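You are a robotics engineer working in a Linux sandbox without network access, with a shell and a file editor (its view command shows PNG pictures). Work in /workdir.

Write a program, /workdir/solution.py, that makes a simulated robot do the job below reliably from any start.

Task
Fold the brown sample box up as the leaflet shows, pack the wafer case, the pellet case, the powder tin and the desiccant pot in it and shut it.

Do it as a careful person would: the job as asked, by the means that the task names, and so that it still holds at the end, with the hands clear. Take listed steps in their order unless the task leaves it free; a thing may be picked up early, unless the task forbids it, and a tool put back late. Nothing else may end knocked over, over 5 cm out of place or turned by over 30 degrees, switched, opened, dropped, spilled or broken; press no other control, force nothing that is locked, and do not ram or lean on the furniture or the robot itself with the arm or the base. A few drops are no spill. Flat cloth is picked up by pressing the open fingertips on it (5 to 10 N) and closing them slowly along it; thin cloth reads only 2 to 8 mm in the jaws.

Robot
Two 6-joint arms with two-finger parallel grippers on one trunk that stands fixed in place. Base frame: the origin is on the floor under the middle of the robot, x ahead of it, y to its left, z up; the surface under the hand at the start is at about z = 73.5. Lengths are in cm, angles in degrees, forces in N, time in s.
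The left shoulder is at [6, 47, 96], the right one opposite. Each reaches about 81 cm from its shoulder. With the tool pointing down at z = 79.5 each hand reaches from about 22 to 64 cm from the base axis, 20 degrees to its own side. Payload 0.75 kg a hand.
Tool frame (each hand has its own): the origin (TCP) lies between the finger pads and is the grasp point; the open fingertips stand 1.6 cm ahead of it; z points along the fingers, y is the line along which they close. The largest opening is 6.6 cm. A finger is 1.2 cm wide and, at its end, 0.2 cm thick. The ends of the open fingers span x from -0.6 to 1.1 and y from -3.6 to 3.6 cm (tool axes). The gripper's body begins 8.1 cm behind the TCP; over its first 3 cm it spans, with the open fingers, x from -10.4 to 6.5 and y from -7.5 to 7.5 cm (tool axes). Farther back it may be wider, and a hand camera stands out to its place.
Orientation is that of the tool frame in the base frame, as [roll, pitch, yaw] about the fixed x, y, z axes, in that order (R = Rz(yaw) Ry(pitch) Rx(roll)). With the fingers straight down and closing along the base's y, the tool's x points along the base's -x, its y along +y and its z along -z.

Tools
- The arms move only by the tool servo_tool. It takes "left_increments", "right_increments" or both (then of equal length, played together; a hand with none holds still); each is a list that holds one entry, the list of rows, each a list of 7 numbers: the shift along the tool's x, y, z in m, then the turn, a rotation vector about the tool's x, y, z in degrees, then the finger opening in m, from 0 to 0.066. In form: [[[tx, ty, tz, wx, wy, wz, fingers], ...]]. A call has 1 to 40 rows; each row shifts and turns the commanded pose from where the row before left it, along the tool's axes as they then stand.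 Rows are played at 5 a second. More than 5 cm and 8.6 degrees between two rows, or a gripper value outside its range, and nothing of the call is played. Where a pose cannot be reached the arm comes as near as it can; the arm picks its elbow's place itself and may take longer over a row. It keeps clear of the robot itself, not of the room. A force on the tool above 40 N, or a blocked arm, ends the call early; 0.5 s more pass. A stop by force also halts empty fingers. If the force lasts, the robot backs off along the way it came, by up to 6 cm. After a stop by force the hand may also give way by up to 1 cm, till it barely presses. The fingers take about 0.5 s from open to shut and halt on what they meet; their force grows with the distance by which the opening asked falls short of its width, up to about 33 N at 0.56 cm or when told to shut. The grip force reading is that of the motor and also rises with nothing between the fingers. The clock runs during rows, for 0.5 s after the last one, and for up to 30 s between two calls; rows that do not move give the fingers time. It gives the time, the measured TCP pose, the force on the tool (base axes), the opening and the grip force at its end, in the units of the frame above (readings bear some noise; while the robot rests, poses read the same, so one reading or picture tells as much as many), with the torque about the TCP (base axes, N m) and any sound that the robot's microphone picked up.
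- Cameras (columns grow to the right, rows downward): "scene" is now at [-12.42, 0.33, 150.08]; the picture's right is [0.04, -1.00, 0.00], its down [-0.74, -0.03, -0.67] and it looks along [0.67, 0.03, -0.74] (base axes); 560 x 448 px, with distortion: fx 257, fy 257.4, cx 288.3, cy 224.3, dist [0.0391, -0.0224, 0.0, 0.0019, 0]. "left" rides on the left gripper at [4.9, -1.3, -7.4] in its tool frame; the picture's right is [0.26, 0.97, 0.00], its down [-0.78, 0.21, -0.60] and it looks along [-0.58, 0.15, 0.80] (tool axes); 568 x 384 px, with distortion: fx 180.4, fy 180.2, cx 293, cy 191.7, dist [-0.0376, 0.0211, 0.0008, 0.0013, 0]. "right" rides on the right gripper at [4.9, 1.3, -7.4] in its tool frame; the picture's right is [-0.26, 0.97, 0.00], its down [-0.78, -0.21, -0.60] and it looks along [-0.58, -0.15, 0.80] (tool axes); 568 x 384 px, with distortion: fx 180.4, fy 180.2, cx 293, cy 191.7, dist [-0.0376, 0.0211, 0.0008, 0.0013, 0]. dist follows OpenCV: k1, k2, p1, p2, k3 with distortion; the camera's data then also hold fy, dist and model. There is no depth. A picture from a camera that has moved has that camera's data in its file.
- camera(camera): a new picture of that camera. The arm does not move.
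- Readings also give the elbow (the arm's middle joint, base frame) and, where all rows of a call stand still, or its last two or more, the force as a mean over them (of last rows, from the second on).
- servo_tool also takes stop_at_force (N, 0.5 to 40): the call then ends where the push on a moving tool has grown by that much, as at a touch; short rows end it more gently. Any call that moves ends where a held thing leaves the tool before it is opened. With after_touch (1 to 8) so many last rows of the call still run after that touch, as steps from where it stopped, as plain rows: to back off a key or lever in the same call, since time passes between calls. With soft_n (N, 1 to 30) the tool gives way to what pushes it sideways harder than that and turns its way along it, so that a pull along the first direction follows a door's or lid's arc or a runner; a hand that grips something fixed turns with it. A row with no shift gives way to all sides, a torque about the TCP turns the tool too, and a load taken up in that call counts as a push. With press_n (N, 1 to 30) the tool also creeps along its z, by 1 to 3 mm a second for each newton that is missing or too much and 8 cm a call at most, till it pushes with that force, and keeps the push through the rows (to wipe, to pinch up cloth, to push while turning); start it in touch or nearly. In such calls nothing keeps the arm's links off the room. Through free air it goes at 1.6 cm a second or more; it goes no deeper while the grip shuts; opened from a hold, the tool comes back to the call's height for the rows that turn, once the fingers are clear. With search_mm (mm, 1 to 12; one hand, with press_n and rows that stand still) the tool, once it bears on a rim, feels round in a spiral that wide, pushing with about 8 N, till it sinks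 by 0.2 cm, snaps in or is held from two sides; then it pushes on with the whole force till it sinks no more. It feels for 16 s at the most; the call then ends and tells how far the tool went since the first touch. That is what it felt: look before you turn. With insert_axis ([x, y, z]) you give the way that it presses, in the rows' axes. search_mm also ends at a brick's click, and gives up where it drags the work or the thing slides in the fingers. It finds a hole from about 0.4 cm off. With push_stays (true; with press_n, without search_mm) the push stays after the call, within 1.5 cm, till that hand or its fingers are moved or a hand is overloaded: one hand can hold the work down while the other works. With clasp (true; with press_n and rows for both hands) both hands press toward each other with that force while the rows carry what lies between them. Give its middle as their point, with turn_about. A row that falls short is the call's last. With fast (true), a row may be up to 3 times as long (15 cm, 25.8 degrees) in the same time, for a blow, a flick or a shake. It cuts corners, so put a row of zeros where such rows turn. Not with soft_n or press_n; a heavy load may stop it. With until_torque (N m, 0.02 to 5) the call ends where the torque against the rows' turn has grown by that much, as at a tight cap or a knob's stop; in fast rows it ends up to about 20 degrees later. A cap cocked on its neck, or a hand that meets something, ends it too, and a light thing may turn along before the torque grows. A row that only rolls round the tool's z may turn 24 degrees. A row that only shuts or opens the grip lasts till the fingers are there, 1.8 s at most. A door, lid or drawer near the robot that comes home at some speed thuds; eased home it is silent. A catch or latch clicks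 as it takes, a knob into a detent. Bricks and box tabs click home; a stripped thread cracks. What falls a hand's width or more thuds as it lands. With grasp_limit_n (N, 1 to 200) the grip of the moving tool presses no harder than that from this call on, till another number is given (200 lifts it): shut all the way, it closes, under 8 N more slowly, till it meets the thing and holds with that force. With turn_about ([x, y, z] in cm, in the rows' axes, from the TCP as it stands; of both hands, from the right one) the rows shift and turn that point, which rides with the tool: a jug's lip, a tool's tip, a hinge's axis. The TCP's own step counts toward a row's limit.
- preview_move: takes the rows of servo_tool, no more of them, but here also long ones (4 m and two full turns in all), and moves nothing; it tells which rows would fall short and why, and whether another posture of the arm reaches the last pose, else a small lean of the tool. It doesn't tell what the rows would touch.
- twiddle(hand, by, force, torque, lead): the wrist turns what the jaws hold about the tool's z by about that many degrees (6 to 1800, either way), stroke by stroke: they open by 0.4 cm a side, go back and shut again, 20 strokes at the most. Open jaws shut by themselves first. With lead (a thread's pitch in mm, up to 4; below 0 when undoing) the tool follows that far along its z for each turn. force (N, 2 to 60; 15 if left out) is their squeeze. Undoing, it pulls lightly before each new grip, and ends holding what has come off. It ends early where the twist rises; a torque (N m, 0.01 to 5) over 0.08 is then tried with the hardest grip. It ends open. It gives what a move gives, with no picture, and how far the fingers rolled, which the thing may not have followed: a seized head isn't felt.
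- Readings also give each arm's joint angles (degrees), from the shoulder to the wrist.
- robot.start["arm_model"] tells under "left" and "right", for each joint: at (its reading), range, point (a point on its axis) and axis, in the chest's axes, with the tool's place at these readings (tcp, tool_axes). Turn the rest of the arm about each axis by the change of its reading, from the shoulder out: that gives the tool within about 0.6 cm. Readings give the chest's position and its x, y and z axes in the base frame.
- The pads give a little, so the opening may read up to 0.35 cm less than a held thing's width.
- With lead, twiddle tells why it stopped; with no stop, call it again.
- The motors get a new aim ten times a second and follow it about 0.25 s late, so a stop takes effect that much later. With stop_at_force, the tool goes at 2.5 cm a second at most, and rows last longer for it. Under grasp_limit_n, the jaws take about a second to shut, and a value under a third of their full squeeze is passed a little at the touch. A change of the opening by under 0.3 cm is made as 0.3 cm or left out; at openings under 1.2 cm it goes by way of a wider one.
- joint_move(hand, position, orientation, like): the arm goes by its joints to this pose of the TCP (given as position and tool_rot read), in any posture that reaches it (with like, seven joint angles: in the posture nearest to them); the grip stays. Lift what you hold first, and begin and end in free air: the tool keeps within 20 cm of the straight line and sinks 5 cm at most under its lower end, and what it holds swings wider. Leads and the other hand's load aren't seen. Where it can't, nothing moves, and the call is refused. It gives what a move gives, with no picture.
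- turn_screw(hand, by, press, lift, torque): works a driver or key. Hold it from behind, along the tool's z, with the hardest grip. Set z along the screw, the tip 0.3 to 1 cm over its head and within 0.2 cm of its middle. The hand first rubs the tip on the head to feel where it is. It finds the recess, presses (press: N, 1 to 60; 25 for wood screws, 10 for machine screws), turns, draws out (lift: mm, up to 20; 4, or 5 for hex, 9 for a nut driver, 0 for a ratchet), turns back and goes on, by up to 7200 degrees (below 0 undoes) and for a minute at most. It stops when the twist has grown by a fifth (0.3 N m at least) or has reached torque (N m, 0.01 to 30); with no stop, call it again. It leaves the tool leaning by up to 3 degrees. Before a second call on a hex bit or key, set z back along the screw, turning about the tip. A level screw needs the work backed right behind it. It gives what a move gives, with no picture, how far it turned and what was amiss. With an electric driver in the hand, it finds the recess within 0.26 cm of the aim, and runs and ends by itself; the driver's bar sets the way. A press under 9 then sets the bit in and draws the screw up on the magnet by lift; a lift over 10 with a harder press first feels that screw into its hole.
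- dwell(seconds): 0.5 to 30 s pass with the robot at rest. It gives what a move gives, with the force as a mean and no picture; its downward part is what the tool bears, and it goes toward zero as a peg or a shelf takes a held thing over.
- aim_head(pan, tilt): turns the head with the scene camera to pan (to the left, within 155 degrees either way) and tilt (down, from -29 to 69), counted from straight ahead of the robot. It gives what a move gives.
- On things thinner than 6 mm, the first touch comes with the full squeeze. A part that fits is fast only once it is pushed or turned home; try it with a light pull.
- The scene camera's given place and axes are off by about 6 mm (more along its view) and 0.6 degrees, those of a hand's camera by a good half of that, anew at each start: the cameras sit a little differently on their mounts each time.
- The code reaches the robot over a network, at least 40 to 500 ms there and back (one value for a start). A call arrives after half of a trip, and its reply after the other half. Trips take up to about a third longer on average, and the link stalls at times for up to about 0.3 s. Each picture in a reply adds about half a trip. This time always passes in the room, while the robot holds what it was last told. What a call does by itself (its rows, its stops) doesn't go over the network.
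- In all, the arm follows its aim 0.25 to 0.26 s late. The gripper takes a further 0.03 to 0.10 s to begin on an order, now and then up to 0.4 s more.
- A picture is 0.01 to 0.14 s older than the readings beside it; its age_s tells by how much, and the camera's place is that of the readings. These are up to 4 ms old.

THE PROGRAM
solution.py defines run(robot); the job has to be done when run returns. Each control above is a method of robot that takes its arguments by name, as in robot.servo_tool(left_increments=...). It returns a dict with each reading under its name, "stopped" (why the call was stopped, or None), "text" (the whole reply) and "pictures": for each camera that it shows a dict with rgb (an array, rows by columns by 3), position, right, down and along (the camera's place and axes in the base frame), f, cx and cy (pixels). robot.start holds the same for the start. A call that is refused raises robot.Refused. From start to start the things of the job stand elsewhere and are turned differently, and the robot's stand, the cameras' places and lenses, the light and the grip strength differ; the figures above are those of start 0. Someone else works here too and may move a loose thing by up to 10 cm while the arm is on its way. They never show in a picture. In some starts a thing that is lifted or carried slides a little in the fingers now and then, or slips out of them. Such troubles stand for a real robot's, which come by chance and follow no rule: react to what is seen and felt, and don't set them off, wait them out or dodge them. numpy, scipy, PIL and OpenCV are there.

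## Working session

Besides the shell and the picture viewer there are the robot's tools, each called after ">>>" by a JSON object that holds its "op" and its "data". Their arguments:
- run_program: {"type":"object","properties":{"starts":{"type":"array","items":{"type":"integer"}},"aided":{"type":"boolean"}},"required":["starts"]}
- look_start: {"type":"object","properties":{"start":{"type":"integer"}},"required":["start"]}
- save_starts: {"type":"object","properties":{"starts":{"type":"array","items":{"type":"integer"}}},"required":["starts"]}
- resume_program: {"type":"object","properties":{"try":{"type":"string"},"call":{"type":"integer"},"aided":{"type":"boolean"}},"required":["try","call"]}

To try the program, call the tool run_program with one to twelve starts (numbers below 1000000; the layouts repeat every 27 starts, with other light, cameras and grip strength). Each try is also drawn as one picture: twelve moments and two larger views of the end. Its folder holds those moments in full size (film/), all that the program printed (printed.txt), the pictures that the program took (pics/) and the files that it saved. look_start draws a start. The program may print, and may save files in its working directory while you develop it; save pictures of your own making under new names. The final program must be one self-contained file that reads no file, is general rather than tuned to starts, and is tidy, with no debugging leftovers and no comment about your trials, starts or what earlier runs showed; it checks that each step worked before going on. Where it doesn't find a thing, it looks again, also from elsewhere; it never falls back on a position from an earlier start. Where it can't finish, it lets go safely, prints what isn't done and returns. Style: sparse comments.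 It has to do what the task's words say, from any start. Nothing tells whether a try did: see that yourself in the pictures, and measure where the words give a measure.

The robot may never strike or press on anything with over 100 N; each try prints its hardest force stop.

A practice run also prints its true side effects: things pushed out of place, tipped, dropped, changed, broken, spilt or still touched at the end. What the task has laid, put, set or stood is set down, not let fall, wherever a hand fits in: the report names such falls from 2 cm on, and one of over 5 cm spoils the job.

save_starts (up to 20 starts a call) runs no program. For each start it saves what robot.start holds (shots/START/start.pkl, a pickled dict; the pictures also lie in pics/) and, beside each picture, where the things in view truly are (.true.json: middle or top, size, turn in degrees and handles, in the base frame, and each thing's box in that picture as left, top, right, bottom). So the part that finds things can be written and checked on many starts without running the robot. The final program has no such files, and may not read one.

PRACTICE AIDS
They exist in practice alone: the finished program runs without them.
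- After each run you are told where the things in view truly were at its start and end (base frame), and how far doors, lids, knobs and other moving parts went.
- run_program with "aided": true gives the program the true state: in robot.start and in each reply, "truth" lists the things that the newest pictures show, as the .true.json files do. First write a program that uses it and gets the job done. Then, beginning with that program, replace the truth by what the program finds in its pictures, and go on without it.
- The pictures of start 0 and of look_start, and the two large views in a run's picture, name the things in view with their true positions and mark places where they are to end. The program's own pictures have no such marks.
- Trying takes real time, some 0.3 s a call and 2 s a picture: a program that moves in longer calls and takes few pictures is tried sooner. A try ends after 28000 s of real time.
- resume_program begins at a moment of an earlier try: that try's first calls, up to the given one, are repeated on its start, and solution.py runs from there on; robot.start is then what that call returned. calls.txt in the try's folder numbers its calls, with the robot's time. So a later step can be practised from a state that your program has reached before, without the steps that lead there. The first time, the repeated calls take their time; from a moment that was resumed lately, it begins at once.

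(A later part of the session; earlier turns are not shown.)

View /workdir/v/a.jpg

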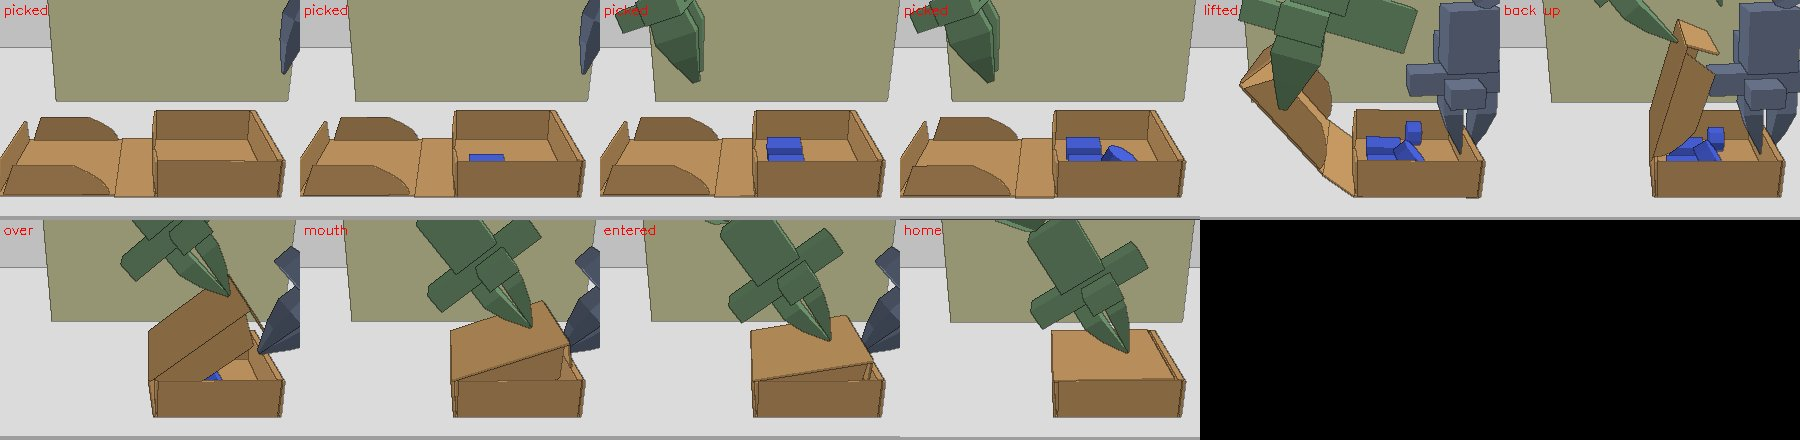

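```bash
cd /workdir && ls && cat core.py geo.py
```

```text
__pycache__
armfit.py
ba.pkl
ba.py
cal1.pkl
cal1.py
cal2.py
calib.pkl
calib2.pkl
cam.py
core.py
dev.py
e.py
exp1.py
exp10.py
exp11.py
exp12.py
exp2.py
exp3.py
exp4.py
exp5.py
exp6.py
exp7.py
exp8.py
exp9.py
fit0.py
fold.py
fr1.py
fr2.py
geo.py
gf.sh
grid.py
kin.py
kin0.py
lay.py
lg.sh
lib0.py
mk.py
mk.sh
mock.py
mosaic.py
pics
plot.py
pv.py
pv2.py
runs
shape.py
sheet.py
shots
sim.py
solution.py
start0
stiff.py
tr.sh
two.sh
v
import cv2
import numpy as np
from scipy.spatial.transform import Rotation

TABLE = 73.5
UP = np.array([0., 0., 1.])
TIP = np.array([.3, 0., 1.6])


def unit(v):
    v = np.asarray(v, float)
    return v / np.linalg.norm(v, axis=-1, keepdims=True)


def turn(axis, degrees=None):
    """Rotation about an axis, or by a rotation vector in degrees."""
    v = np.asarray(axis, float) if degrees is None else unit(axis) * degrees
    return cv2.Rodrigues(np.radians(v))[0]


def rx(a):
    return turn([a, 0, 0])


def ry(a):
    return turn([0, a, 0])


def rz(a):
    return turn([0, 0, a])


def rotvec(R):
    return Rotation.from_matrix(R).as_rotvec(degrees=True)


def sin(a):
    return np.sin(np.radians(a))


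def cos(a):
    return np.cos(np.radians(a))


def atan2(y, x):
    return np.degrees(np.arctan2(y, x))


def wrap(a):
    return (a + 180) % 360 - 180


def hand(across, tilt, side, lean):
    """Tool axes that close along `across`, tilted that way, with the camera on `side` and leaning there."""
    z = -(cos(lean) * (sin(tilt) * across + cos(tilt) * UP) + sin(lean) * side)
    x = unit(side - z * (z @ side))
    return np.array([x, np.cross(z, x), z]).T


def finger(R, towards, gap):
    """The tip of the finger that lies `towards` a direction, in tool axes."""
    return TIP + [0, np.sign(R[:, 1] @ towards) * gap / 2, 0]


DOWN = np.diag([-1., 1., -1.])


class Failed(Exception):
    pass


# ---------------------------------------------------------------- arms

LOW = np.array([-175, -104, 14, -175, -105, -175.])
HIGH = np.array([175, 70, 178, 175, 126, 175.])
STIFFNESS = np.array([1.35, 5.5, 5.5, 1.15, 2.5, 0.2])      # N m per degree
SAG = np.array([0, 0.6, 0.2, 0, 0.2, 0])
DEAD_BAND = np.array([0.03, 0.62, 0.4, 0.25, 0.28, 0.1])
UPPER_ARM, FOREARM, HAND = np.array([5.955, 0, 30]), 30., 19.97


class Arm:
    """One arm. `error` holds its joint offsets, camera mount and base offset, as seen by its camera."""

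    def __init__(self, name, reading):
        self.name = name
        self.sign = -1 if name == 'left' else 1
        self.shoulder = np.array([6., -47. * self.sign, 96.])
        self.error = np.zeros(18)
        self.read(reading)
        self.gap = 6.6
        self.sent = (np.array(reading[name + '_position']) + [0, 0, .4], DOWN)
        self.aim, self.pull, self.slack = self.q.copy(), self.q.copy(), np.zeros(6)
        self.push, self.trim = np.zeros(3), np.zeros(6)

    def read(self, reading):
        n = self.name
        self.read_pose = (np.array(reading[n + '_position'], float),
                          Rotation.from_euler('xyz', reading[n + '_tool_rot'], degrees=True).as_matrix())
        self.q = np.array(reading[n + '_joint angles'], float)[[0, 1, 3, 4, 5, 6]]
        self.force = np.array(reading[n + '_contact_force'], float)
        self.opening, self.grip = reading[n + '_finger_gap'], reading[n + '_grasp_force']

    def halted(self):
        self.sent, self.aim, self.pull = self.read_pose, self.q.copy(), self.q.copy()
        self.slack, self.push = np.zeros(6), np.zeros(3)

    def chain(self, q):
        """Nominal TCP place and axes, and each joint's axis and a point on it."""
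        s = self.sign
        R1 = rz(s * q[0])
        R2 = R1 @ ry(q[1])
        R3 = R2 @ ry(q[2])
        R4 = R3 @ rz(s * q[3])
        R5 = R4 @ ry(q[4])
        elbow = self.shoulder + R2 @ UPPER_ARM
        wrist = elbow + FOREARM * R3[:, 2]
        axes = np.array([s * UP, R1[:, 1], R1[:, 1], s * R3[:, 2], R4[:, 1], s * R5[:, 2]])
        points = np.array([self.shoulder, self.shoulder, elbow, wrist, wrist, wrist])
        return wrist + HAND * R5[:, 2], R5 @ rz(s * q[5]), axes, points

    def place(self, q, error=None):
        """True TCP place and axes at these joint readings."""
        e = self.error if error is None else error
        p, R = self.chain(q + e[:6])[:2]
        B = turn(e[15:])
        return self.shoulder + e[12:15] + B @ (p - self.shoulder), B @ R

    def joints(self, p, R, near):
        """Joint readings that put the TCP there, in the posture nearest to `near`; None if out of reach."""
        e, s = self.error, self.sign
        B = turn(e[15:]).T
        R = B @ R
        w = B @ (p - self.shoulder - e[12:15]) - HAND * R[:, 2]
        upper = np.linalg.norm(UPPER_ARM)
        c = (w @ w - upper ** 2 - FOREARM ** 2) / (2 * upper * FOREARM)
        if abs(c) > 1:
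            return None
        bend, kink, waist = np.degrees(np.arccos(c)), atan2(UPPER_ARM[0], UPPER_ARM[2]), atan2(w[1], w[0])
        q1 = atan2(np.hypot(w[0], w[1]), w[2]) - atan2(FOREARM * sin(bend), upper + FOREARM * c) - kink
        M = (rz(waist) @ ry(q1 + bend + kink)).T @ R
        q3, q4 = s * atan2(M[1, 2], M[0, 2]), np.degrees(np.arccos(np.clip(M[2, 2], -1, 1)))
        q5 = s * atan2(M[2, 1], -M[2, 0])
        options = np.array([[s * waist, q1, bend + kink, q3, q4, q5],
                            [s * waist, q1, bend + kink, q3 + 180, -q4, q5 + 180]]) - e[:6]
        options = near + wrap(options - near)
        return options[np.abs(options - near)[:, 3:5].sum(1).argmin()]

    def tip(self, point=TIP):
        p, R = self.place(self.q)
        return p + R @ point

    def aimed(self, point=TIP):
        p, R = self.place(self.aim)
        return p + R @ point, R

    def row(self, q, push, gap, point):
        """Rows that take the joints to q and bear with `push`, allowing for their give and friction."""
        p, R, axes, points = self.chain(q)
        pull = q + (np.cross(axes, p + R @ point - points) @ push) / 100 / STIFFNESS
        self.slack = np.clip(self.slack + (pull - self.pull) / .15, -1, 1)
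        self.aim, self.pull, self.push, self.gap = q, pull, push, gap
        p, R = self.chain(pull - SAG + DEAD_BAND * self.slack + self.trim)[:2]
        p0, R0 = self.sent
        self.sent = (p, R)
        w = rotvec(R0.T @ R)
        n = int(max(np.linalg.norm(p - p0) / 4.95, np.linalg.norm(w) / 8.55)) + 1
        return [[*((R0 @ turn(w * i / n)).T @ (p - p0) / n / 100), *(w / n), gap / 100] for i in range(n)]

    def rows(self, ways):
        out = []
        for way in ways:
            p0, R0 = self.aimed(way.point)
            f0 = self.push
            p1 = p0 if way.p is None else np.asarray(way.p, float)
            w = np.zeros(3) if way.R is None else rotvec(R0.T @ way.R)
            f1 = np.zeros(3) if way.push is None else np.asarray(way.push, float)
            g0, g1 = self.gap, self.gap if way.gap is None else float(np.clip(way.gap, 0, 6.6))
            n = int(max(np.linalg.norm(p1 - p0) / way.step, np.linalg.norm(w) / 7.5, way.rows - .5)) + 1
            for k in np.arange(1, n + 1) / n:
                R = R0 @ turn(w * k)
                q = self.joints(p0 + (p1 - p0) * k - R @ way.point, R, self.aim)
                if q is None or (q < LOW).any() or (q > HIGH).any():
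                    raise Failed('the %s hand cannot reach %s %s' % (self.name, p1.round(1), q))
                gap = g0 + (g1 - g0) * k
                if k < 1 and min(abs(gap - self.gap), abs(gap - g1)) < .31:
                    gap = self.gap
                out += self.row(q, f0 + (f1 - f0) * k, gap, way.point)
        return [[float(x) for x in r] for r in out]


class Way:
    """A waypoint for a point of the hand; `step` is in cm per row, `push` the force to bear with."""

    def __init__(self, p=None, R=None, gap=None, push=None, step=3.5, rows=1, point=TIP):
        self.p, self.R, self.gap, self.push = p, R, gap, push
        self.step, self.rows, self.point = step, rows, np.asarray(point, float)


class Body:
    def __init__(self, robot):
        self.robot = robot
        self.left, self.right = Arm('left', robot.start), Arm('right', robot.start)

    def move(self, *plans, **options):
        """Plays (arm, waypoints) pairs together."""
        rows = {arm: arm.rows(ways) for arm, ways in plans}
        n = max(map(len, rows.values()))
        for arm, r in rows.items():
            r += [[0., 0., 0., 0., 0., 0., arm.gap / 100]] * (n - len(r))
        for i in range(0, n, 40):
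            reply = self.robot.servo_tool(**{a.name + '_increments': [r[i:i + 40]] for a, r in rows.items()}, **options)
            self.left.read(reply)
            self.right.read(reply)
            self.note(reply, rows)
            if reply['stopped']:
                for arm in rows:
                    arm.halted()
                raise Failed('a move was stopped: %s' % reply['stopped'])
        return reply

    def note(self, reply, rows):
        pass


# ---------------------------------------------------------------- the box

CARD = .25


def panels():
    """Each panel's parent, crease (a point and the axis that folds it up) and outline in the flat blank.

    u runs across the blank, v from the front wall towards the lid."""
    def both(half):
        return half + [(-u, v) for u, v in half[::-1]]
    out = {'base': (None, None, None, both([(8.1, -7.68), (8.1, 7.63)]))}
    for name, parent, v, half in (('front', 'base', -7.68, [(8.22, -7.68), (8.22, -12.5)]),
                                  ('top', 'front', -12.5, [(7.91, -12.5), (7.87, -13.2)]),
                                  ('inner', 'top', -13.2, [(7.87, -13.2), (7.6, -17.8)]),
                                  ('back', 'base', 7.63, [(8.12, 7.63), (8.12, 12.4)]),
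                                  ('lid', 'back', 12.4, [(7.88, 12.4), (7.88, 26.7)]),
                                  ('flap', 'lid', 26.7, [(7.25, 26.7), (6.05, 30.68)])):
        out[name] = (parent, (0, v), (np.sign(v), 0), both(half))
    for s, n in ((-1, 'near '), (1, 'far ')):
        for name, parent, point, axis, outline in (
                ('side', 'base', (8.1, 0), (0, -s), [(8.1, -7.3), (12.95, -7.3), (12.95, 7.22), (8.1, 7.22)]),
                ('front ear', n + 'side', (0, -7.35), (-1, 0),
                 [(8.5, -7.35), (8.5, -13.37), (11.8, -13.37), (12.77, -11.35), (12.77, -7.35)]),
                ('back ear', n + 'side', (0, 7.3), (1, 0),
                 [(8.5, 7.3), (12.77, 7.3), (12.77, 10.75), (11.8, 12.8), (8.5, 12.8)]),
                ('wing', 'lid', (7.75, 0), (0, -s), [(7.8, 13.0), (8.7, 13.28), (9.75, 14.13), (10.65, 15.37),
                                                     (11.7, 17.4), (11.7, 24.5), (7.8, 26.03)])):
            out[n + name] = (parent, (s * point[0], point[1]), axis, [(s * u, v) for u, v in outline])
    return out


PANELS = panels()


class Box:
    """Where the box is and how far its creases are folded. `lid` is 1 with the lid to the left, else -1."""

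    def __init__(self, x, y, yaw, lid):
        self.pose, self.lid = np.array([x, y, yaw], float), lid
        self.angle = dict.fromkeys(PANELS, 0.)

    @property
    def axes(self):
        return rz(self.pose[2]) * [1, self.lid, 1]

    def at(self, u, v, h=0.):
        return np.array([*self.pose[:2], TABLE]) + self.axes @ [u, v, h]

    def on(self, panel, points, **angles):
        """Where points (u, v, height over the card's middle) of the flat blank go with their panel."""
        points = np.array(points, float)
        while panel != 'base':
            parent, point, axis, _ = PANELS[panel]
            pivot = np.array([*point, 0])
            points = (points - pivot) @ turn([*axis, 0], angles.get(panel, self.angle[panel])).T + pivot
            panel = parent
        return points @ self.axes.T + self.at(0, 0, CARD / 2)
```

```bash
cd /workdir && cat fold.py dev.py mk.py
```

```text
# ---------------------------------------------------------------- the job

PLACE = (41.5, -6.2, -5.)
CREASE = 3.8e-4     # N m per degree and cm


def rest(angle):
    """The angle that a crease springs back to."""
    return .555 * angle - 4.2


class Job:
    def __init__(self, robot):
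        self.robot, self.body = robot, Body(robot)
        self.move = self.body.move

    def assign(self, box):
        self.box = box
        self.fore, self.aft = (self.body.right, self.body.left)[::box.lid]

    def axes(self):
        return self.box.axes.T[:2]

    def upright(self, arm, lean=0., tilt=0.):
        """Closing across the box, leaning to the arm's own end of it."""
        U, V = self.axes()
        return hand(U, tilt, V if arm is self.aft else -V, lean)

    def rise(self, arm, height):
        p = arm.aimed()[0]
        return [Way(rows=2)] * bool(arm.push.any()) + [Way([p[0], p[1], max(p[2], TABLE + height)])]

    def hold(self, arm, u, v, lean, force=18, height=CARD, gap=6.6):
        R, at = self.upright(arm, lean), self.box.at
        height += .45 * sin(lean)
        return arm, self.rise(arm, 9) + [Way(at(u, v, 9), R, gap), Way(at(u, v, height + 1.2)),
                                         Way(at(u, v, height), step=.5), Way(push=-force * UP, rows=4)]

    def prop(self, arm, u, v, tilt, force=18):
        U, V = self.axes()
        at, R = self.box.at, hand(V if arm is self.aft else -V, tilt, -U, 0)
        return arm, self.rise(arm, 9) + [Way(at(u, v, 9), R, 0), Way(at(u, v, 1.5)),
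                                         Way(at(u, v, CARD + .1), step=.5), Way(push=-force * UP, rows=4)]

    def brace(self, force=18):
        """Clamps the near side upright and bears down, which holds the box and stops the front wall."""
        arm, at = self.aft, self.box.at
        R = self.upright(arm, 32, -15)
        self.move((arm, self.rise(arm, 9) + [Way(at(-10, 2, 8), R, 5), Way(at(-8.9, 1, 2.8), step=1.5),
                                             Way(at(-8.4, .5, 1.3), gap=3, rows=2), Way(gap=0, rows=6), Way(rows=2),
                                             Way(at(-8.2, .5, .6), push=-force * UP, rows=4)]), grasp_limit_n=25)

    def pinch_up(self, arm, hinge, out, side, length, lean=0.):
        """Starts a flat flap: one finger stands beside its crease, the other lifts it by its edge."""
        hinge, out, side = self.box.at(*hinge), self.box.axes @ [*out, 0], self.box.axes @ [*side, 0]
        gap, press = min(6.6, length + 2.2), -22 * UP - 3 * out
        R = hand(out, 4.5, side, lean)
        outer, edge = finger(R, out, gap), hinge + length * out
        foot = edge - (gap + .25) * out + CARD * UP
        ways = self.rise(arm, 7) + [
            Way(edge + .9 * out + 7 * UP, R, gap, point=outer), Way(edge + .9 * out + 1.2 * UP, point=outer),
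            Way(edge + .9 * out, push=-2 * UP, step=.5, point=outer),
            Way(edge - .25 * out, push=-2 * UP - 3 * out, step=.4, point=outer), Way(push=press, rows=4)]
        self.move((arm, ways))
        ways = []
        for tilt in 3, 1.9, .8, -.3, -1.4:
            gap -= .32
            inner = finger(R, -out, max(gap, length + .8))
            ways += [Way(foot, hand(out, tilt, side, lean), gap, press, point=inner), Way(push=press, point=inner)]
        self.move((arm, ways), grasp_limit_n=7)
        self.move((arm, [Way(foot, hand(out, -22, side, lean), push=press, rows=6, point=inner)]))
        self.snap('pinched')
        self.move((arm, [Way(push=press / 4, rows=2, point=inner), Way(gap=length + 1.4, point=inner),
                         Way(foot + .7 * UP + .4 * out, point=inner),
                         Way(edge + .8 * out + 3.8 * UP, rows=2, point=finger(R, out, length + 1.4))]))

    def start_flap(self, arm, name, *where):
        for _ in range(3):
            self.pinch_up(arm, *where)
            if self.look('started', name) > 5:
                return

    def sweep(self, arm, hinge, out, side, length, width, top, tilt=30., lean=0., late=(10., 25.), gap=4.):
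        """Goes under a started flap and bends it over to `top` degrees."""
        hinge, out, side = self.box.at(*hinge), self.box.axes @ [*out, 0], self.box.axes @ [*side, 0]
        R = hand(out, tilt, side, lean)
        outer = finger(R, out, gap)
        edge, low, r = hinge + length * out, .45 * sin(lean) * UP, length - 1.1

        def arc(a, r, R=None, step=.8):
            normal = cos(a) * UP - sin(a) * out
            force = CREASE * width * (.445 * a + 12.6) / (r if a > 70 else length) * 100
            return Way(hinge + .12 * UP + r * (cos(a) * out + sin(a) * UP) - .12 * normal + low * abs(cos(a)), R,
                       push=force * normal, step=step, point=outer)
        self.move((arm, [Way(edge + 1.2 * out + 2.5 * UP, R, gap, point=outer), Way(edge + 1.2 * out + UP, point=outer),
                         Way(edge + 1.2 * out + low, push=-UP, step=.5, point=outer),
                         Way(edge - .7 * out + low, push=-UP - 1.5 * out, step=.5, point=outer),
                         arc(15, length - .9, step=.5), arc(35, length - 1.1, step=.6),
                         arc(60, r, hand(out, late[0], side, late[1]), .6)] +
                   [arc(a, r) for a in np.linspace(60, top, 7)[1:]] + [arc(top, r)]), grasp_limit_n=200)
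        self.snap('swept')
        back = [arc(a, r, step=1.5) for a in np.linspace(top, rest(top) - 25, 5)[1:]]
        for way, k in zip(back, (.6, .3, 0, 0)):
            way.push = way.push * k
        self.move((arm, back + [Way(back[-1].p + 5 * UP, point=outer)]))

    def fold_side(self, s):
        name = 'far side' if s > 0 else 'near side'
        U, V = self.axes()
        self.move((self.aft, self.rise(self.aft, 9) + [Way(self.box.at(0, 14, 10), hand(V, 35, -U, 0))]))
        self.start_flap(self.fore, name, (8.1 * s, -5.5), (s, 0), (0, -1), 4.85)
        U, V = self.axes()
        lean = 28 if s > 0 else 5
        self.move((self.fore, [Way(self.box.at(11 * s, -6, 7), hand(s * U, 20, -V, lean))]))
        self.move(self.prop(self.aft, -2 * s, 5, 35))
        self.sweep(self.fore, (8.1 * s, -4.5), (s, 0), (0, -1), 4.85, 17, 158,
                   *((22, 28, (10, 25)) if s > 0 else (26, 5, (5, 15))))
        self.box.angle[name] = 80
        self.look(name)

    def fold_wing(self, s):
        U, V = self.axes()
        self.move((self.fore, self.rise(self.fore, 10) + [Way(self.box.at(0, 3, 10), hand(-V, 22, -U, 0))]))
        if s:
            hinge, out, side, length = (7.75 * s, 23), (s, 0), (0, 1), 3.95
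        else:
            hinge, out, side, length = (-3, 26.7), (0, 1), (-1, 0), 3.98
        self.start_flap(self.aft, {1: 'far wing', -1: 'near wing', 0: 'flap'}[s], hinge, out, side, length)
        tilt, lean, late = {1: (22, 28, (10, 28)), -1: (26, 10, (8, 20)), 0: (30, 0, (28, 0))}[s]
        A = self.box.axes
        self.move((self.aft, [Way(self.box.at(*np.add(hinge, np.multiply(out, 3.5)), 6), hand(A @ [*out, 0], tilt, A @ [*side, 0], lean))]))
        self.move(self.prop(self.fore, -2 * s, 17, 22, 22))
        self.sweep(self.aft, hinge, out, side, length, 13, 178, tilt, lean, late)
        self.look('wing')

    def nudge(self, arm, s):
        """Takes up the slack that folding the ears has left in a side's crease."""
        R, name = self.upright(arm, 25, -10 * s), 'far side' if s > 0 else 'near side'

        def spot(a):
            return self.box.on(name, [s * 12, -4.5, -.4], **{name: a})
        self.move((arm, self.rise(arm, 8) + [Way(spot(50) + 4 * UP, R, 0), Way(spot(50), step=1.5), Way(spot(75)),
                                             Way(spot(97), step=.6), Way(spot(60), step=1), Way(spot(60) + 5 * UP)]))

    def fold_ear(self, arm, s):
        end = 1 if arm is self.aft else -1
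        near = 'far ' if s > 0 else 'near '
        name = near + ('back ear' if end > 0 else 'front ear')

        def spot(a):
            return self.box.on(name, [s * 11.1, end * 11.4, -.5], **{name: a})
        R = self.upright(arm, 30, -15 if s > 0 else 0)
        ways = self.rise(arm, 8) + [Way(spot(-60) + 5 * UP, R, 0), Way(spot(-60), step=1.5)]
        ways += [Way(spot(a), step=1.2) for a in np.linspace(-40, 170, 11)]
        self.move((arm, ways))
        self.snap(name)
        self.move((arm, [Way(spot(a), step=2) for a in np.linspace(150, 65, 5)] + [Way(spot(65) + 5 * UP)]))
        self.box.angle[name] = 85

    def fold_ears(self):
        self.move((self.aft, self.rise(self.aft, 9) + [Way(self.box.at(0, 15, 10))]))
        self.move(self.prop(self.fore, 0, -5, 35))
        for s in (1, -1):
            self.fold_ear(self.aft, s)
        self.move((self.fore, self.rise(self.fore, 10) + [Way(self.box.at(0, -16, 10))]))
        self.look('back ears')
        self.move(self.prop(self.aft, 0, 3.3, 35))
        for s in (1, -1):
            self.fold_ear(self.fore, s)
            self.nudge(self.fore, s)
        self.look('front ears')

    def nudges(self):
        for s in (1, -1):
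            self.nudge(self.fore, s)
        self.look('nudged')

    def part(self, fore=-12, aft=22, height=12):
        U, V = self.axes()
        self.move(*[(arm, self.rise(arm, height) + [Way(self.box.at(0, v, height), hand(side, 22, -U, 0))])
                    for arm, v, side in ((self.fore, fore, -V), (self.aft, aft, V))])

    def shift(self, *place):
        for i in range(3):
            d = np.array(place) - self.box.pose
            if np.abs(d[:2]).max() < .6 and abs(d[2]) < 1.6:
                break
            self.part(-3, 20, 10)
            self.move(self.prop(self.aft, 0, 20, 15, 10), self.prop(self.fore, 0, -1, 18, 10))
            goal, plans = Box(*place, self.box.lid), []
            for arm, u, v in (self.fore, 0, -1), (self.aft, 0, 20):
                p = goal.at(u, v, CARD + .1)
                f = unit(p - self.box.at(u, v, CARD + .1)) * 5 - 10 * UP
                plans.append((arm, [Way(push=f), Way(p, push=f, rows=10), Way(push=f, rows=2), Way(rows=2), Way(p + 9 * UP)]))
            self.move(*plans)
            self.look('shifted')

    def on_wall(self, front, top, inner, tilt, gap, r, force, towards=1, clear=0., step=.8):
        """A fingertip on the outer face of the inner wall, r from its crease."""
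        U, V = self.axes()
        R = hand(-V, tilt, -U, 0)
        a = front + top + inner
        return Way(self.box.on('inner', [3.5, -13.2 - r, -.25 - clear], front=front, top=top, inner=inner), R, gap,
                   force * (cos(a) * UP + sin(a) * V), step=step, point=finger(R, towards * V, gap))

    def stand_side(self, tilt):
        R = self.upright(self.aft, 32, tilt)
        return self.aft, [Way(self.box.at(-8.1, .5, .6), R, push=self.aft.push, rows=6)]

    def raise_front(self):
        arm, push = self.fore, self.on_wall
        U, V = self.axes()
        self.move((arm, self.rise(arm, 9) + [Way(self.box.at(0, -17, 9), hand(-V, 4, -U, 0), 6.6)]))
        self.brace()
        self.look('braced')
        if P.get('pinch', 1):
            self.start_flap(arm, 'inner', (0, -13.2), (0, -1), (-1, 0), 4.6)
        else:
            self.cheat('inner', 8), self.cheat('top', 4)
        U, V = self.axes()
        at = self.box.at
        R = hand(-V, 32, -U, 0)
        outer = finger(R, -V, 4)
        r = P.get('r', 3.6)
        self.move((arm, [Way(at(3.5, -19.5, 3), R, 4, point=outer), Way(at(3.5, -19.5, 1), point=outer),
                         Way(at(3.5, -19.5), push=-UP, step=.5, point=outer),
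                         Way(at(3.5, -17.2), push=-UP + V, step=.5, point=outer)] +
                   [push(*a, 32, 4, r, f, -1) for *a, f in ((8, 3, 5, 1), (25, 6, 7, 1), (50, 9, 10, 1.5), (78, 10, 11, 2))]),
                  grasp_limit_n=200)
        self.snap('up')
        self.move(self.stand_side(P.get('bt', 1)))
        self.snap('stood')
        self.move((arm, [push(90, 22, 19, 32, 2, r, 4, -1), push(90, 45, 20, 28, 1, r, 5, -1)]))
        self.snap('open')
        self.move((arm, [push(90, 63, 20, 22, 1, r, 5, -1), push(88, P.get('t1', 84), 22, 15, 1, r, 6, -1)]))
        self.snap('down')
        self.move((arm, [push(88, 60, 12, 22, 1, r, 1, -1, step=1.2), push(80, 45, 8, 32, 1, r, 0, -1, step=1.2),
                         push(45, 42, 6, 40, 1, r, 0, -1, 1, 1.5), Way(at(3.5, -17, 7))]))
        self.look('half')

    def roll_front(self):
        arm, push = self.fore, self.on_wall
        U, V = self.axes()
        at = self.box.at
        r = P.get('r2', 3.4)
        self.move((arm, [push(40, 30, 10, 42, 4.5, r, 0, clear=2, step=2), push(47, 40, 10, 42, 4.5, r, 0),
                         push(70, 50, 12, 40, 5, r, 2), push(88, 55, 15, 32, 6, r, 4)]), grasp_limit_n=200)
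        self.snap('up2')
        self.move((arm, [push(88, 80, 20, 20, 6, r, 6)]))
        self.snap('a')
        self.move((arm, [push(85, 90, 35, 10, 5, r, 7)]))
        self.snap('b')
        self.move((arm, [push(87, 90, 58, 3, 3.2, r, 7)]))
        self.snap('c')
        self.move((arm, [Way(at(3.5, -7.33, 1.7), hand(-V, 0, -U, 0), gap=0, rows=4), Way(rows=3)]))
        self.snap('d')
        self.move((arm, [Way(gap=3, rows=2), Way(at(3.5, -7.33, 10))]))
        self.look('front')
        self.move((self.aft, [Way(rows=2), Way(gap=3, rows=2), Way(at(-8.1, 3, 9))]))

    def pack(self, name):
        width, u, v = {'wafer case': (4.6, -2.8, 3.2), 'pellet case': (3.6, 3.2, 3.2), 'powder tin': (4.4, -2.8, -2.3),
                       'desiccant pot': (3.6, 3.2, -2.3)}[name]
        p, yaw = self.find(name)
        arm = self.body.left if p[1] > 0 else self.body.right
        U, V = self.axes()
        lean = 18 if arm is self.aft else 10
        R = self.upright(arm, lean)
        want = atan2(*(arm.shoulder - p)[1::-1]) - atan2(R[1, 0], R[0, 0])
        if 'case' in name:
            step = 90 if name == 'wafer case' else 180
            base = yaw + 90 - self.box.pose[2]
            want = base + np.round((want - base) / step) * step
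        S = rz(want) @ R
        low = .45 + .45 * sin(lean)
        point = TIP - [0, 0, .7]
        spot = np.array([p[0], p[1], TABLE + low + .7])
        self.move((arm, self.rise(arm, 12) + [Way(spot + 11 * UP, S, 6.6, point=point), Way(spot + 3 * UP, point=point),
                                              Way(spot, step=1, point=point), Way(rows=1, point=point),
                                              Way(gap=width - 1.5, rows=4, point=point), Way(rows=2, point=point),
                                              Way(spot + 11 * UP, point=point)]), grasp_limit_n=12)
        self.snap('picked')
        goal = self.box.at(u, v, CARD + low + .7)
        self.move((arm, [Way(goal + 10 * UP, R, point=point), Way(goal + 5 * UP, point=point), Way(goal + UP, step=1.5, point=point),
                         Way(goal, push=-3 * UP, step=.4, point=point), Way(push=-3 * UP, rows=1, point=point)]))
        self.move((arm, [Way(gap=arm.opening + .8, rows=2, point=point), Way(goal + 6 * UP, step=1.5, point=point),
                         Way(goal + 11 * UP + (12 if arm is self.aft else -12) * V, point=point)]))
        self.look('packed')

    def on_lid(self, back, lid, tilt, gap, r, force, clear=0., step=1.2):
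        """The lower fingertip on the outer face of the lid, r from its crease."""
        U, V = self.axes()
        R, a = hand(V, tilt, -U, 0), back + lid
        return Way(self.box.on('lid', [0, 12.4 + r, -.25 - clear], back=back, lid=lid), R, gap,
                   force * (cos(a) * UP - sin(a) * V), step=step, point=finger(R, V, gap))

    def raise_back(self):
        U, V = self.axes()
        at, arm, push = self.box.at, self.aft, self.on_lid
        self.part()
        R = hand(-V, -3, -U, 0)
        self.move((self.fore, [Way(at(0, -7.33, 8), R, 2.6), Way(at(0, -7.33, 2.2), step=1.5), Way(gap=0, rows=4), Way(rows=2),
                               Way(at(0, -7.33, 2), push=-15 * UP, rows=4)]), grasp_limit_n=30)
        R = self.upright(arm, 10, 4)

        def spot(a):
            return self.box.on('near wing', [-9.4, 21.5, 0], back=.78 * a, lid=.22 * a, **{'near wing': 93})
        self.move((arm, [Way(spot(0) + 6 * UP, R, 3), Way(spot(0), step=1.5), Way(gap=0, rows=4), Way(rows=2)] +
                   [Way(spot(a), R=self.upright(arm, 10 - a / 2, 4), push=1.5 * UP, step=1) for a in (10, 25, 40, 52)]), grasp_limit_n=8)
        self.snap('lifted')
        self.move((arm, [Way(spot(22), self.upright(arm, 0, 4), step=1.5), Way(gap=3, rows=2), Way(spot(22) + 7 * UP - 2 * V)]))
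        self.look('ajar')
        self.move((arm, [Way(at(0, 29, 15), hand(V, 35, -U, 0), 6.6), push(8, 2, 40, 6.6, 17, 0, step=3), push(8, 2, 40, 6.6, 13, 0)] +
                   [push(*a, 40, 6.6, 13, 1) for a in ((20, 6), (35, 10), (55, 12), (75, 13), (89, 16))]), grasp_limit_n=200)
        self.snap('back up')
        self.move((arm, [push(70, 12, 40, 6.6, 13, 0, step=2), push(45, 6, 40, 6.6, 13, 0, step=2), push(38, 4, 40, 6.6, 13, 0, 1.5, 2)]))
        self.look('back')

    def shut_lid(self):
        U, V = self.axes()
        at, arm, push = self.box.at, self.aft, self.on_lid
        R = hand(-V, 46, -U, 0)
        self.move((self.fore, [Way(rows=2), Way(gap=2.6, rows=2), Way(at(0, -7.33, 8)), Way(at(0, -7, 7.5), R, 0),
                               Way(at(0, -6.5, 6), step=1), Way(at(0, -6.5, 5.1), step=.4), Way(push=-16 * UP, rows=4)]))
        self.move((arm, [push(*a, 40, g, 12.5, 1.5) for *a, g in ((50, 8, 6.6), (70, 12, 6.6), (89, 18, 6), (90, 35, 3), (90, 50, 0))]))
        self.snap('over')
        self.move((arm, [push(90, 62, 40, 0, 11.5, 2), push(90, 72, 38, 0, 10.5, 2)]))
        self.snap('mouth')
        self.move((arm, [push(90, 81, 36, 0, 10, 3, step=.6)]))
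        self.snap('entered')
        self.move((self.fore, [Way(rows=2), Way(at(0, -8.5, 6.5), step=.7), Way(at(0, -14, 9))]))
        self.move((arm, [push(90, 90, 32, 0, 10, 8, step=.5), push(90, 90, 32, 0, 10, 8)]))
        self.snap('home')
        self.move((arm, [Way(rows=2), Way(at(0, 0, 12))]))
        self.look('shut')

# ---- dev helpers
import pickle,os
P=eval('dict(%s)'%os.environ.get('P','')); TABLE+=float(os.environ.get('DH',0))
np.set_printoptions(precision=2, suppress=True, linewidth=200)
STD = ('time','left_','right_','chest','head pan','left joints','right joints')
def say(*a):
    with open('log.txt','a') as f: print(*a,file=f)
def _note(self, o, rows):
    ex=' | '.join(l for l in o['text'].split('\n') if not l.startswith(STD))[:200]
    for a in rows:
        p,R=a.aimed(); R2=a.place(a.q)[1]
        say('%.1f'%o['time'],a.name[0],('# '+ex) if ex else '','aim',p-[0,0,TABLE],'err',a.tip()-p,'rot',rotvec(R2@R.T).round(1),'push',a.push.round(0),'F',a.force.round(0),'gap',a.opening,o[a.name+'_grasp_force'])
    with open('log.pkl','ab') as f: pickle.dump(([dict(name=a.name,aim=a.aim,pull=a.pull,slack=a.slack,sent=a.sent,push=a.push,q=a.q,error=a.error,moved=a in rows) for a in (self.left,self.right)],{k:v for k,v in o.items() if k not in('pictures',)}),f)
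Body.note=_note
def short(n): return n[17:].replace('left ','L').replace('right ','R').replace(' ','').replace('front','f').replace('back','b').replace('wall','W').replace('lidw','w').replace('lidf','f')
def truth(o,tag=''):
    t=o.get('truth') or []
    b=[x for x in t if x['name']=='brown sample box']
    ang={short(x['name']):x['now'] for x in t if 'now' in x}
    say('   TRUTH',tag,*['%s %s %s'%(x['centre'],x['yaw'],x['tilt']) for x in b],*['%s=%.0f'%kv for kv in sorted(ang.items()) if abs(kv[1])>1.5])
    if 'pack' in tag or 'pick' in tag or 'shut' in tag: say('   TRUTH',*['%s %s'%(x['name'][:3],np.round(x['centre'],1)) for x in t if x['name'][-4:] in('case',' tin',' pot')])
    if not b: return None,None,ang
    return np.array(b[0]['centre']),b[0]['yaw'],ang
CAL={(5,'left'):[0.09,0.3,0.08,-0.93,-1.25,3.26,0.09,0.27,0.04,-0.21,-0.17,-0.07,-0.49,-0.17,-0.02,0.2,-0.3,0],
(5,'right'):[1.04,0.82,-0.81,-3.27,1.94,0.34,-0.19,0.43,0.06,-0.11,-0.06,-0.05,0.38,0.02,-0.19,-0.07,-0.05,0.03],
(10,'left'):[0.14,0.17,-0.07,0.34,-2.54,-1.28,0.18,-0.19,-0.05,-0.26,0.06,0.03,-0.55,0.19,0.03,0.02,-0.03,0],
(10,'right'):[0.38,0.14,0.35,-1.41,-1.68,-0.59,0.18,0.2,-0.15,0.18,0,-0.02,-0.59,0.1,-0.19,-0.24,-0.42,0.01],
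(23,'left'):[0.96,-0.03,-0.16,-1.15,-2.01,-0.39,-0.07,0.12,0.22,-0.01,0.19,-0.01,-0.46,0.38,-0.14,0.12,0.14,-0.03],
(23,'right'):[-0.67,0.27,-0.68,0.81,5.48,-1.01,0.12,0.15,0.09,-0.4,-0.24,-0.03,1.19,-0.13,-0.11,0.33,0.73,-0.02]}
def which(robot):
    c=[x for x in robot.start['truth'] if x['name']=='brown sample box'][0]['centre']
    return {(46.3, 3.4): 5, (48.3, -6.6): 10, (45.5, -1.0): 23}[tuple(c[:2])]
class Counter:
    def __init__(s,r,n): s.r,s.n,s.start=r,n,r.start
    def __getattr__(s,k):
        v=getattr(s.r,k)
        if k not in('servo_tool','camera','dwell','aim_head','joint_move'): return v
        def g(*a,**kw): s.n+=1; return v(*a,**kw)
        return g
class Dev(Job):
    def snap(s,tag='',cam=None):
        if (s.robot.local is True) and not tag.startswith('_'): s.robot.view(tag)
        return truth(s.robot.camera(camera=cam or s.last.name),tag)
    def look(s,tag='',name=None):
        c,yaw,a=s.snap('_'+tag)
        if c is None: c,yaw,a=s.snap('_'+tag,'scene')
        s.box.pose=np.array([c[0],c[1],yaw])+eval(os.environ.get('OFF','0'))
        if name=='inner': return a.get('innerW',0)+a.get('Wtop',0)
        if name: return a.get(name.replace('far ','R').replace('near ','L'),0)
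    def find(s,name):
        t=[x for x in s.robot.camera(camera='scene')['truth'] if x['name']==name] or [x for x in s.robot.start['truth'] if x['name']==name]
        return np.array(t[0]['centre']),t[0]['yaw']
    def cheat(s,k,v):
        if (s.robot.local is True): s.robot.cheat(k,v)
    def drag(s):
        for i in range(3):
            d=np.array(PLACE)-s.box.pose
            if np.abs(d[:2]).max()<.6 and abs(d[2])<1.6: break
            s.move(s.hold(s.fore,0,-4,25,8),s.hold(s.aft,0,16,25,8))
            goal=Box(*PLACE,s.box.lid); U,V=goal.axes.T[:2]; Q=[]
            for a,v,side in((s.fore,-4,-V),(s.aft,16,V)):
                p=goal.at(0,v,.44); f=unit(p-s.box.at(0,v,.44))*4
                Q.append((a,[Way(push=f-8*UP),Way(p,hand(U,0,side,25),push=f-8*UP,rows=14),Way(push=f-8*UP,rows=2),Way(rows=2),Way(p+8*UP)]))
            s.move(*Q); s.look('dragged')
def run(robot):
    import base64
    st=pickle.loads(base64.b64decode(RESUME)) if RESUME else None
    robot=Counter(robot,st['n'] if st else 0); J=Dev(robot); B=J.body; J.last=B.right
    mv=J.move
    def move(*p,**k): J.last=p[0][0]; return mv(*p,**k)
    J.move=move
    if st:
        for a in(B.left,B.right): a.__dict__.update(st[a.name])
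        J.assign(Box(*st['pose'],1)); J.box.angle=st['angle']
    else:
        if not (robot.local is True):
            for a in (B.left,B.right): a.error=np.array(CAL[which(robot),a.name],float)
        c,yaw,_=truth(robot.start); J.assign(Box(c[0],c[1],yaw,1))
    try:
        for name in STAGES:
            say('# STAGE',name,'call',robot.n)
            with open('stages.pkl','ab') as f: pickle.dump(dict(stage=name,n=robot.n,pose=J.box.pose,angle=J.box.angle,left=B.left.__dict__,right=B.right.__dict__),f)
            if name!='end': eval('J.'+name)
    except Failed as e: say('FAILED',e); print('FAILED',e)
"""mk.py 'stage;stage' [RUN STAGE]"""
import sys,pickle,base64,glob,py_compile
res=None
if len(sys.argv)>2:
    run=glob.glob('runs/'+sys.argv[2]+'*')[0]
    with open(run+'/stages.pkl','rb') as f:
        while True:
            st=pickle.load(f)
            if st['stage']==sys.argv[3]: break
    res=base64.b64encode(pickle.dumps(st)); print('resume',run,'call',st['n'])
src=''.join(open(f).read() for f in('core.py','geo.py','fold.py','dev.py'))+'\nRESUME=%r\nSTAGES=%r\n'%(res,sys.argv[1].split(';')+['end'])
open('solution.py','w').write(src); py_compile.compile('solution.py',doraise=True)
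```

```bash
cd /workdir && python3 mk.py 'raise_front();roll_front();shift(41.5,-13,2);fold_wing(1);shift(44.5,-13,2);fold_wing(-1);fold_wing(0);shift(42,-4,0);part();pack("wafer case");pack("pellet case");pack("powder tin");pack("desiccant pot");raise_back();shut_lid()' 022 'roll_front()' && cat tr.sh lg.sh
```

```text
resume runs/022_start10 call 54
#!/bin/bash
r=$(ls -d runs/${1:-}* | tail -1); grep -E "TRUTH|#|FAIL" $r/log.txt | sed "s/rot \[[^]]*\]//; s/  */ /g; s/${DROP:-zzz}//g; s/ TRUTH //; s/, 73.[67]\]/]/" | cut -c1-${W:-150}
#!/bin/bash
cat runs/$1/log.txt | sed 's/rot \[[^]]*\]//; s/  */ /g' | cut -c1-${2:-130}
```

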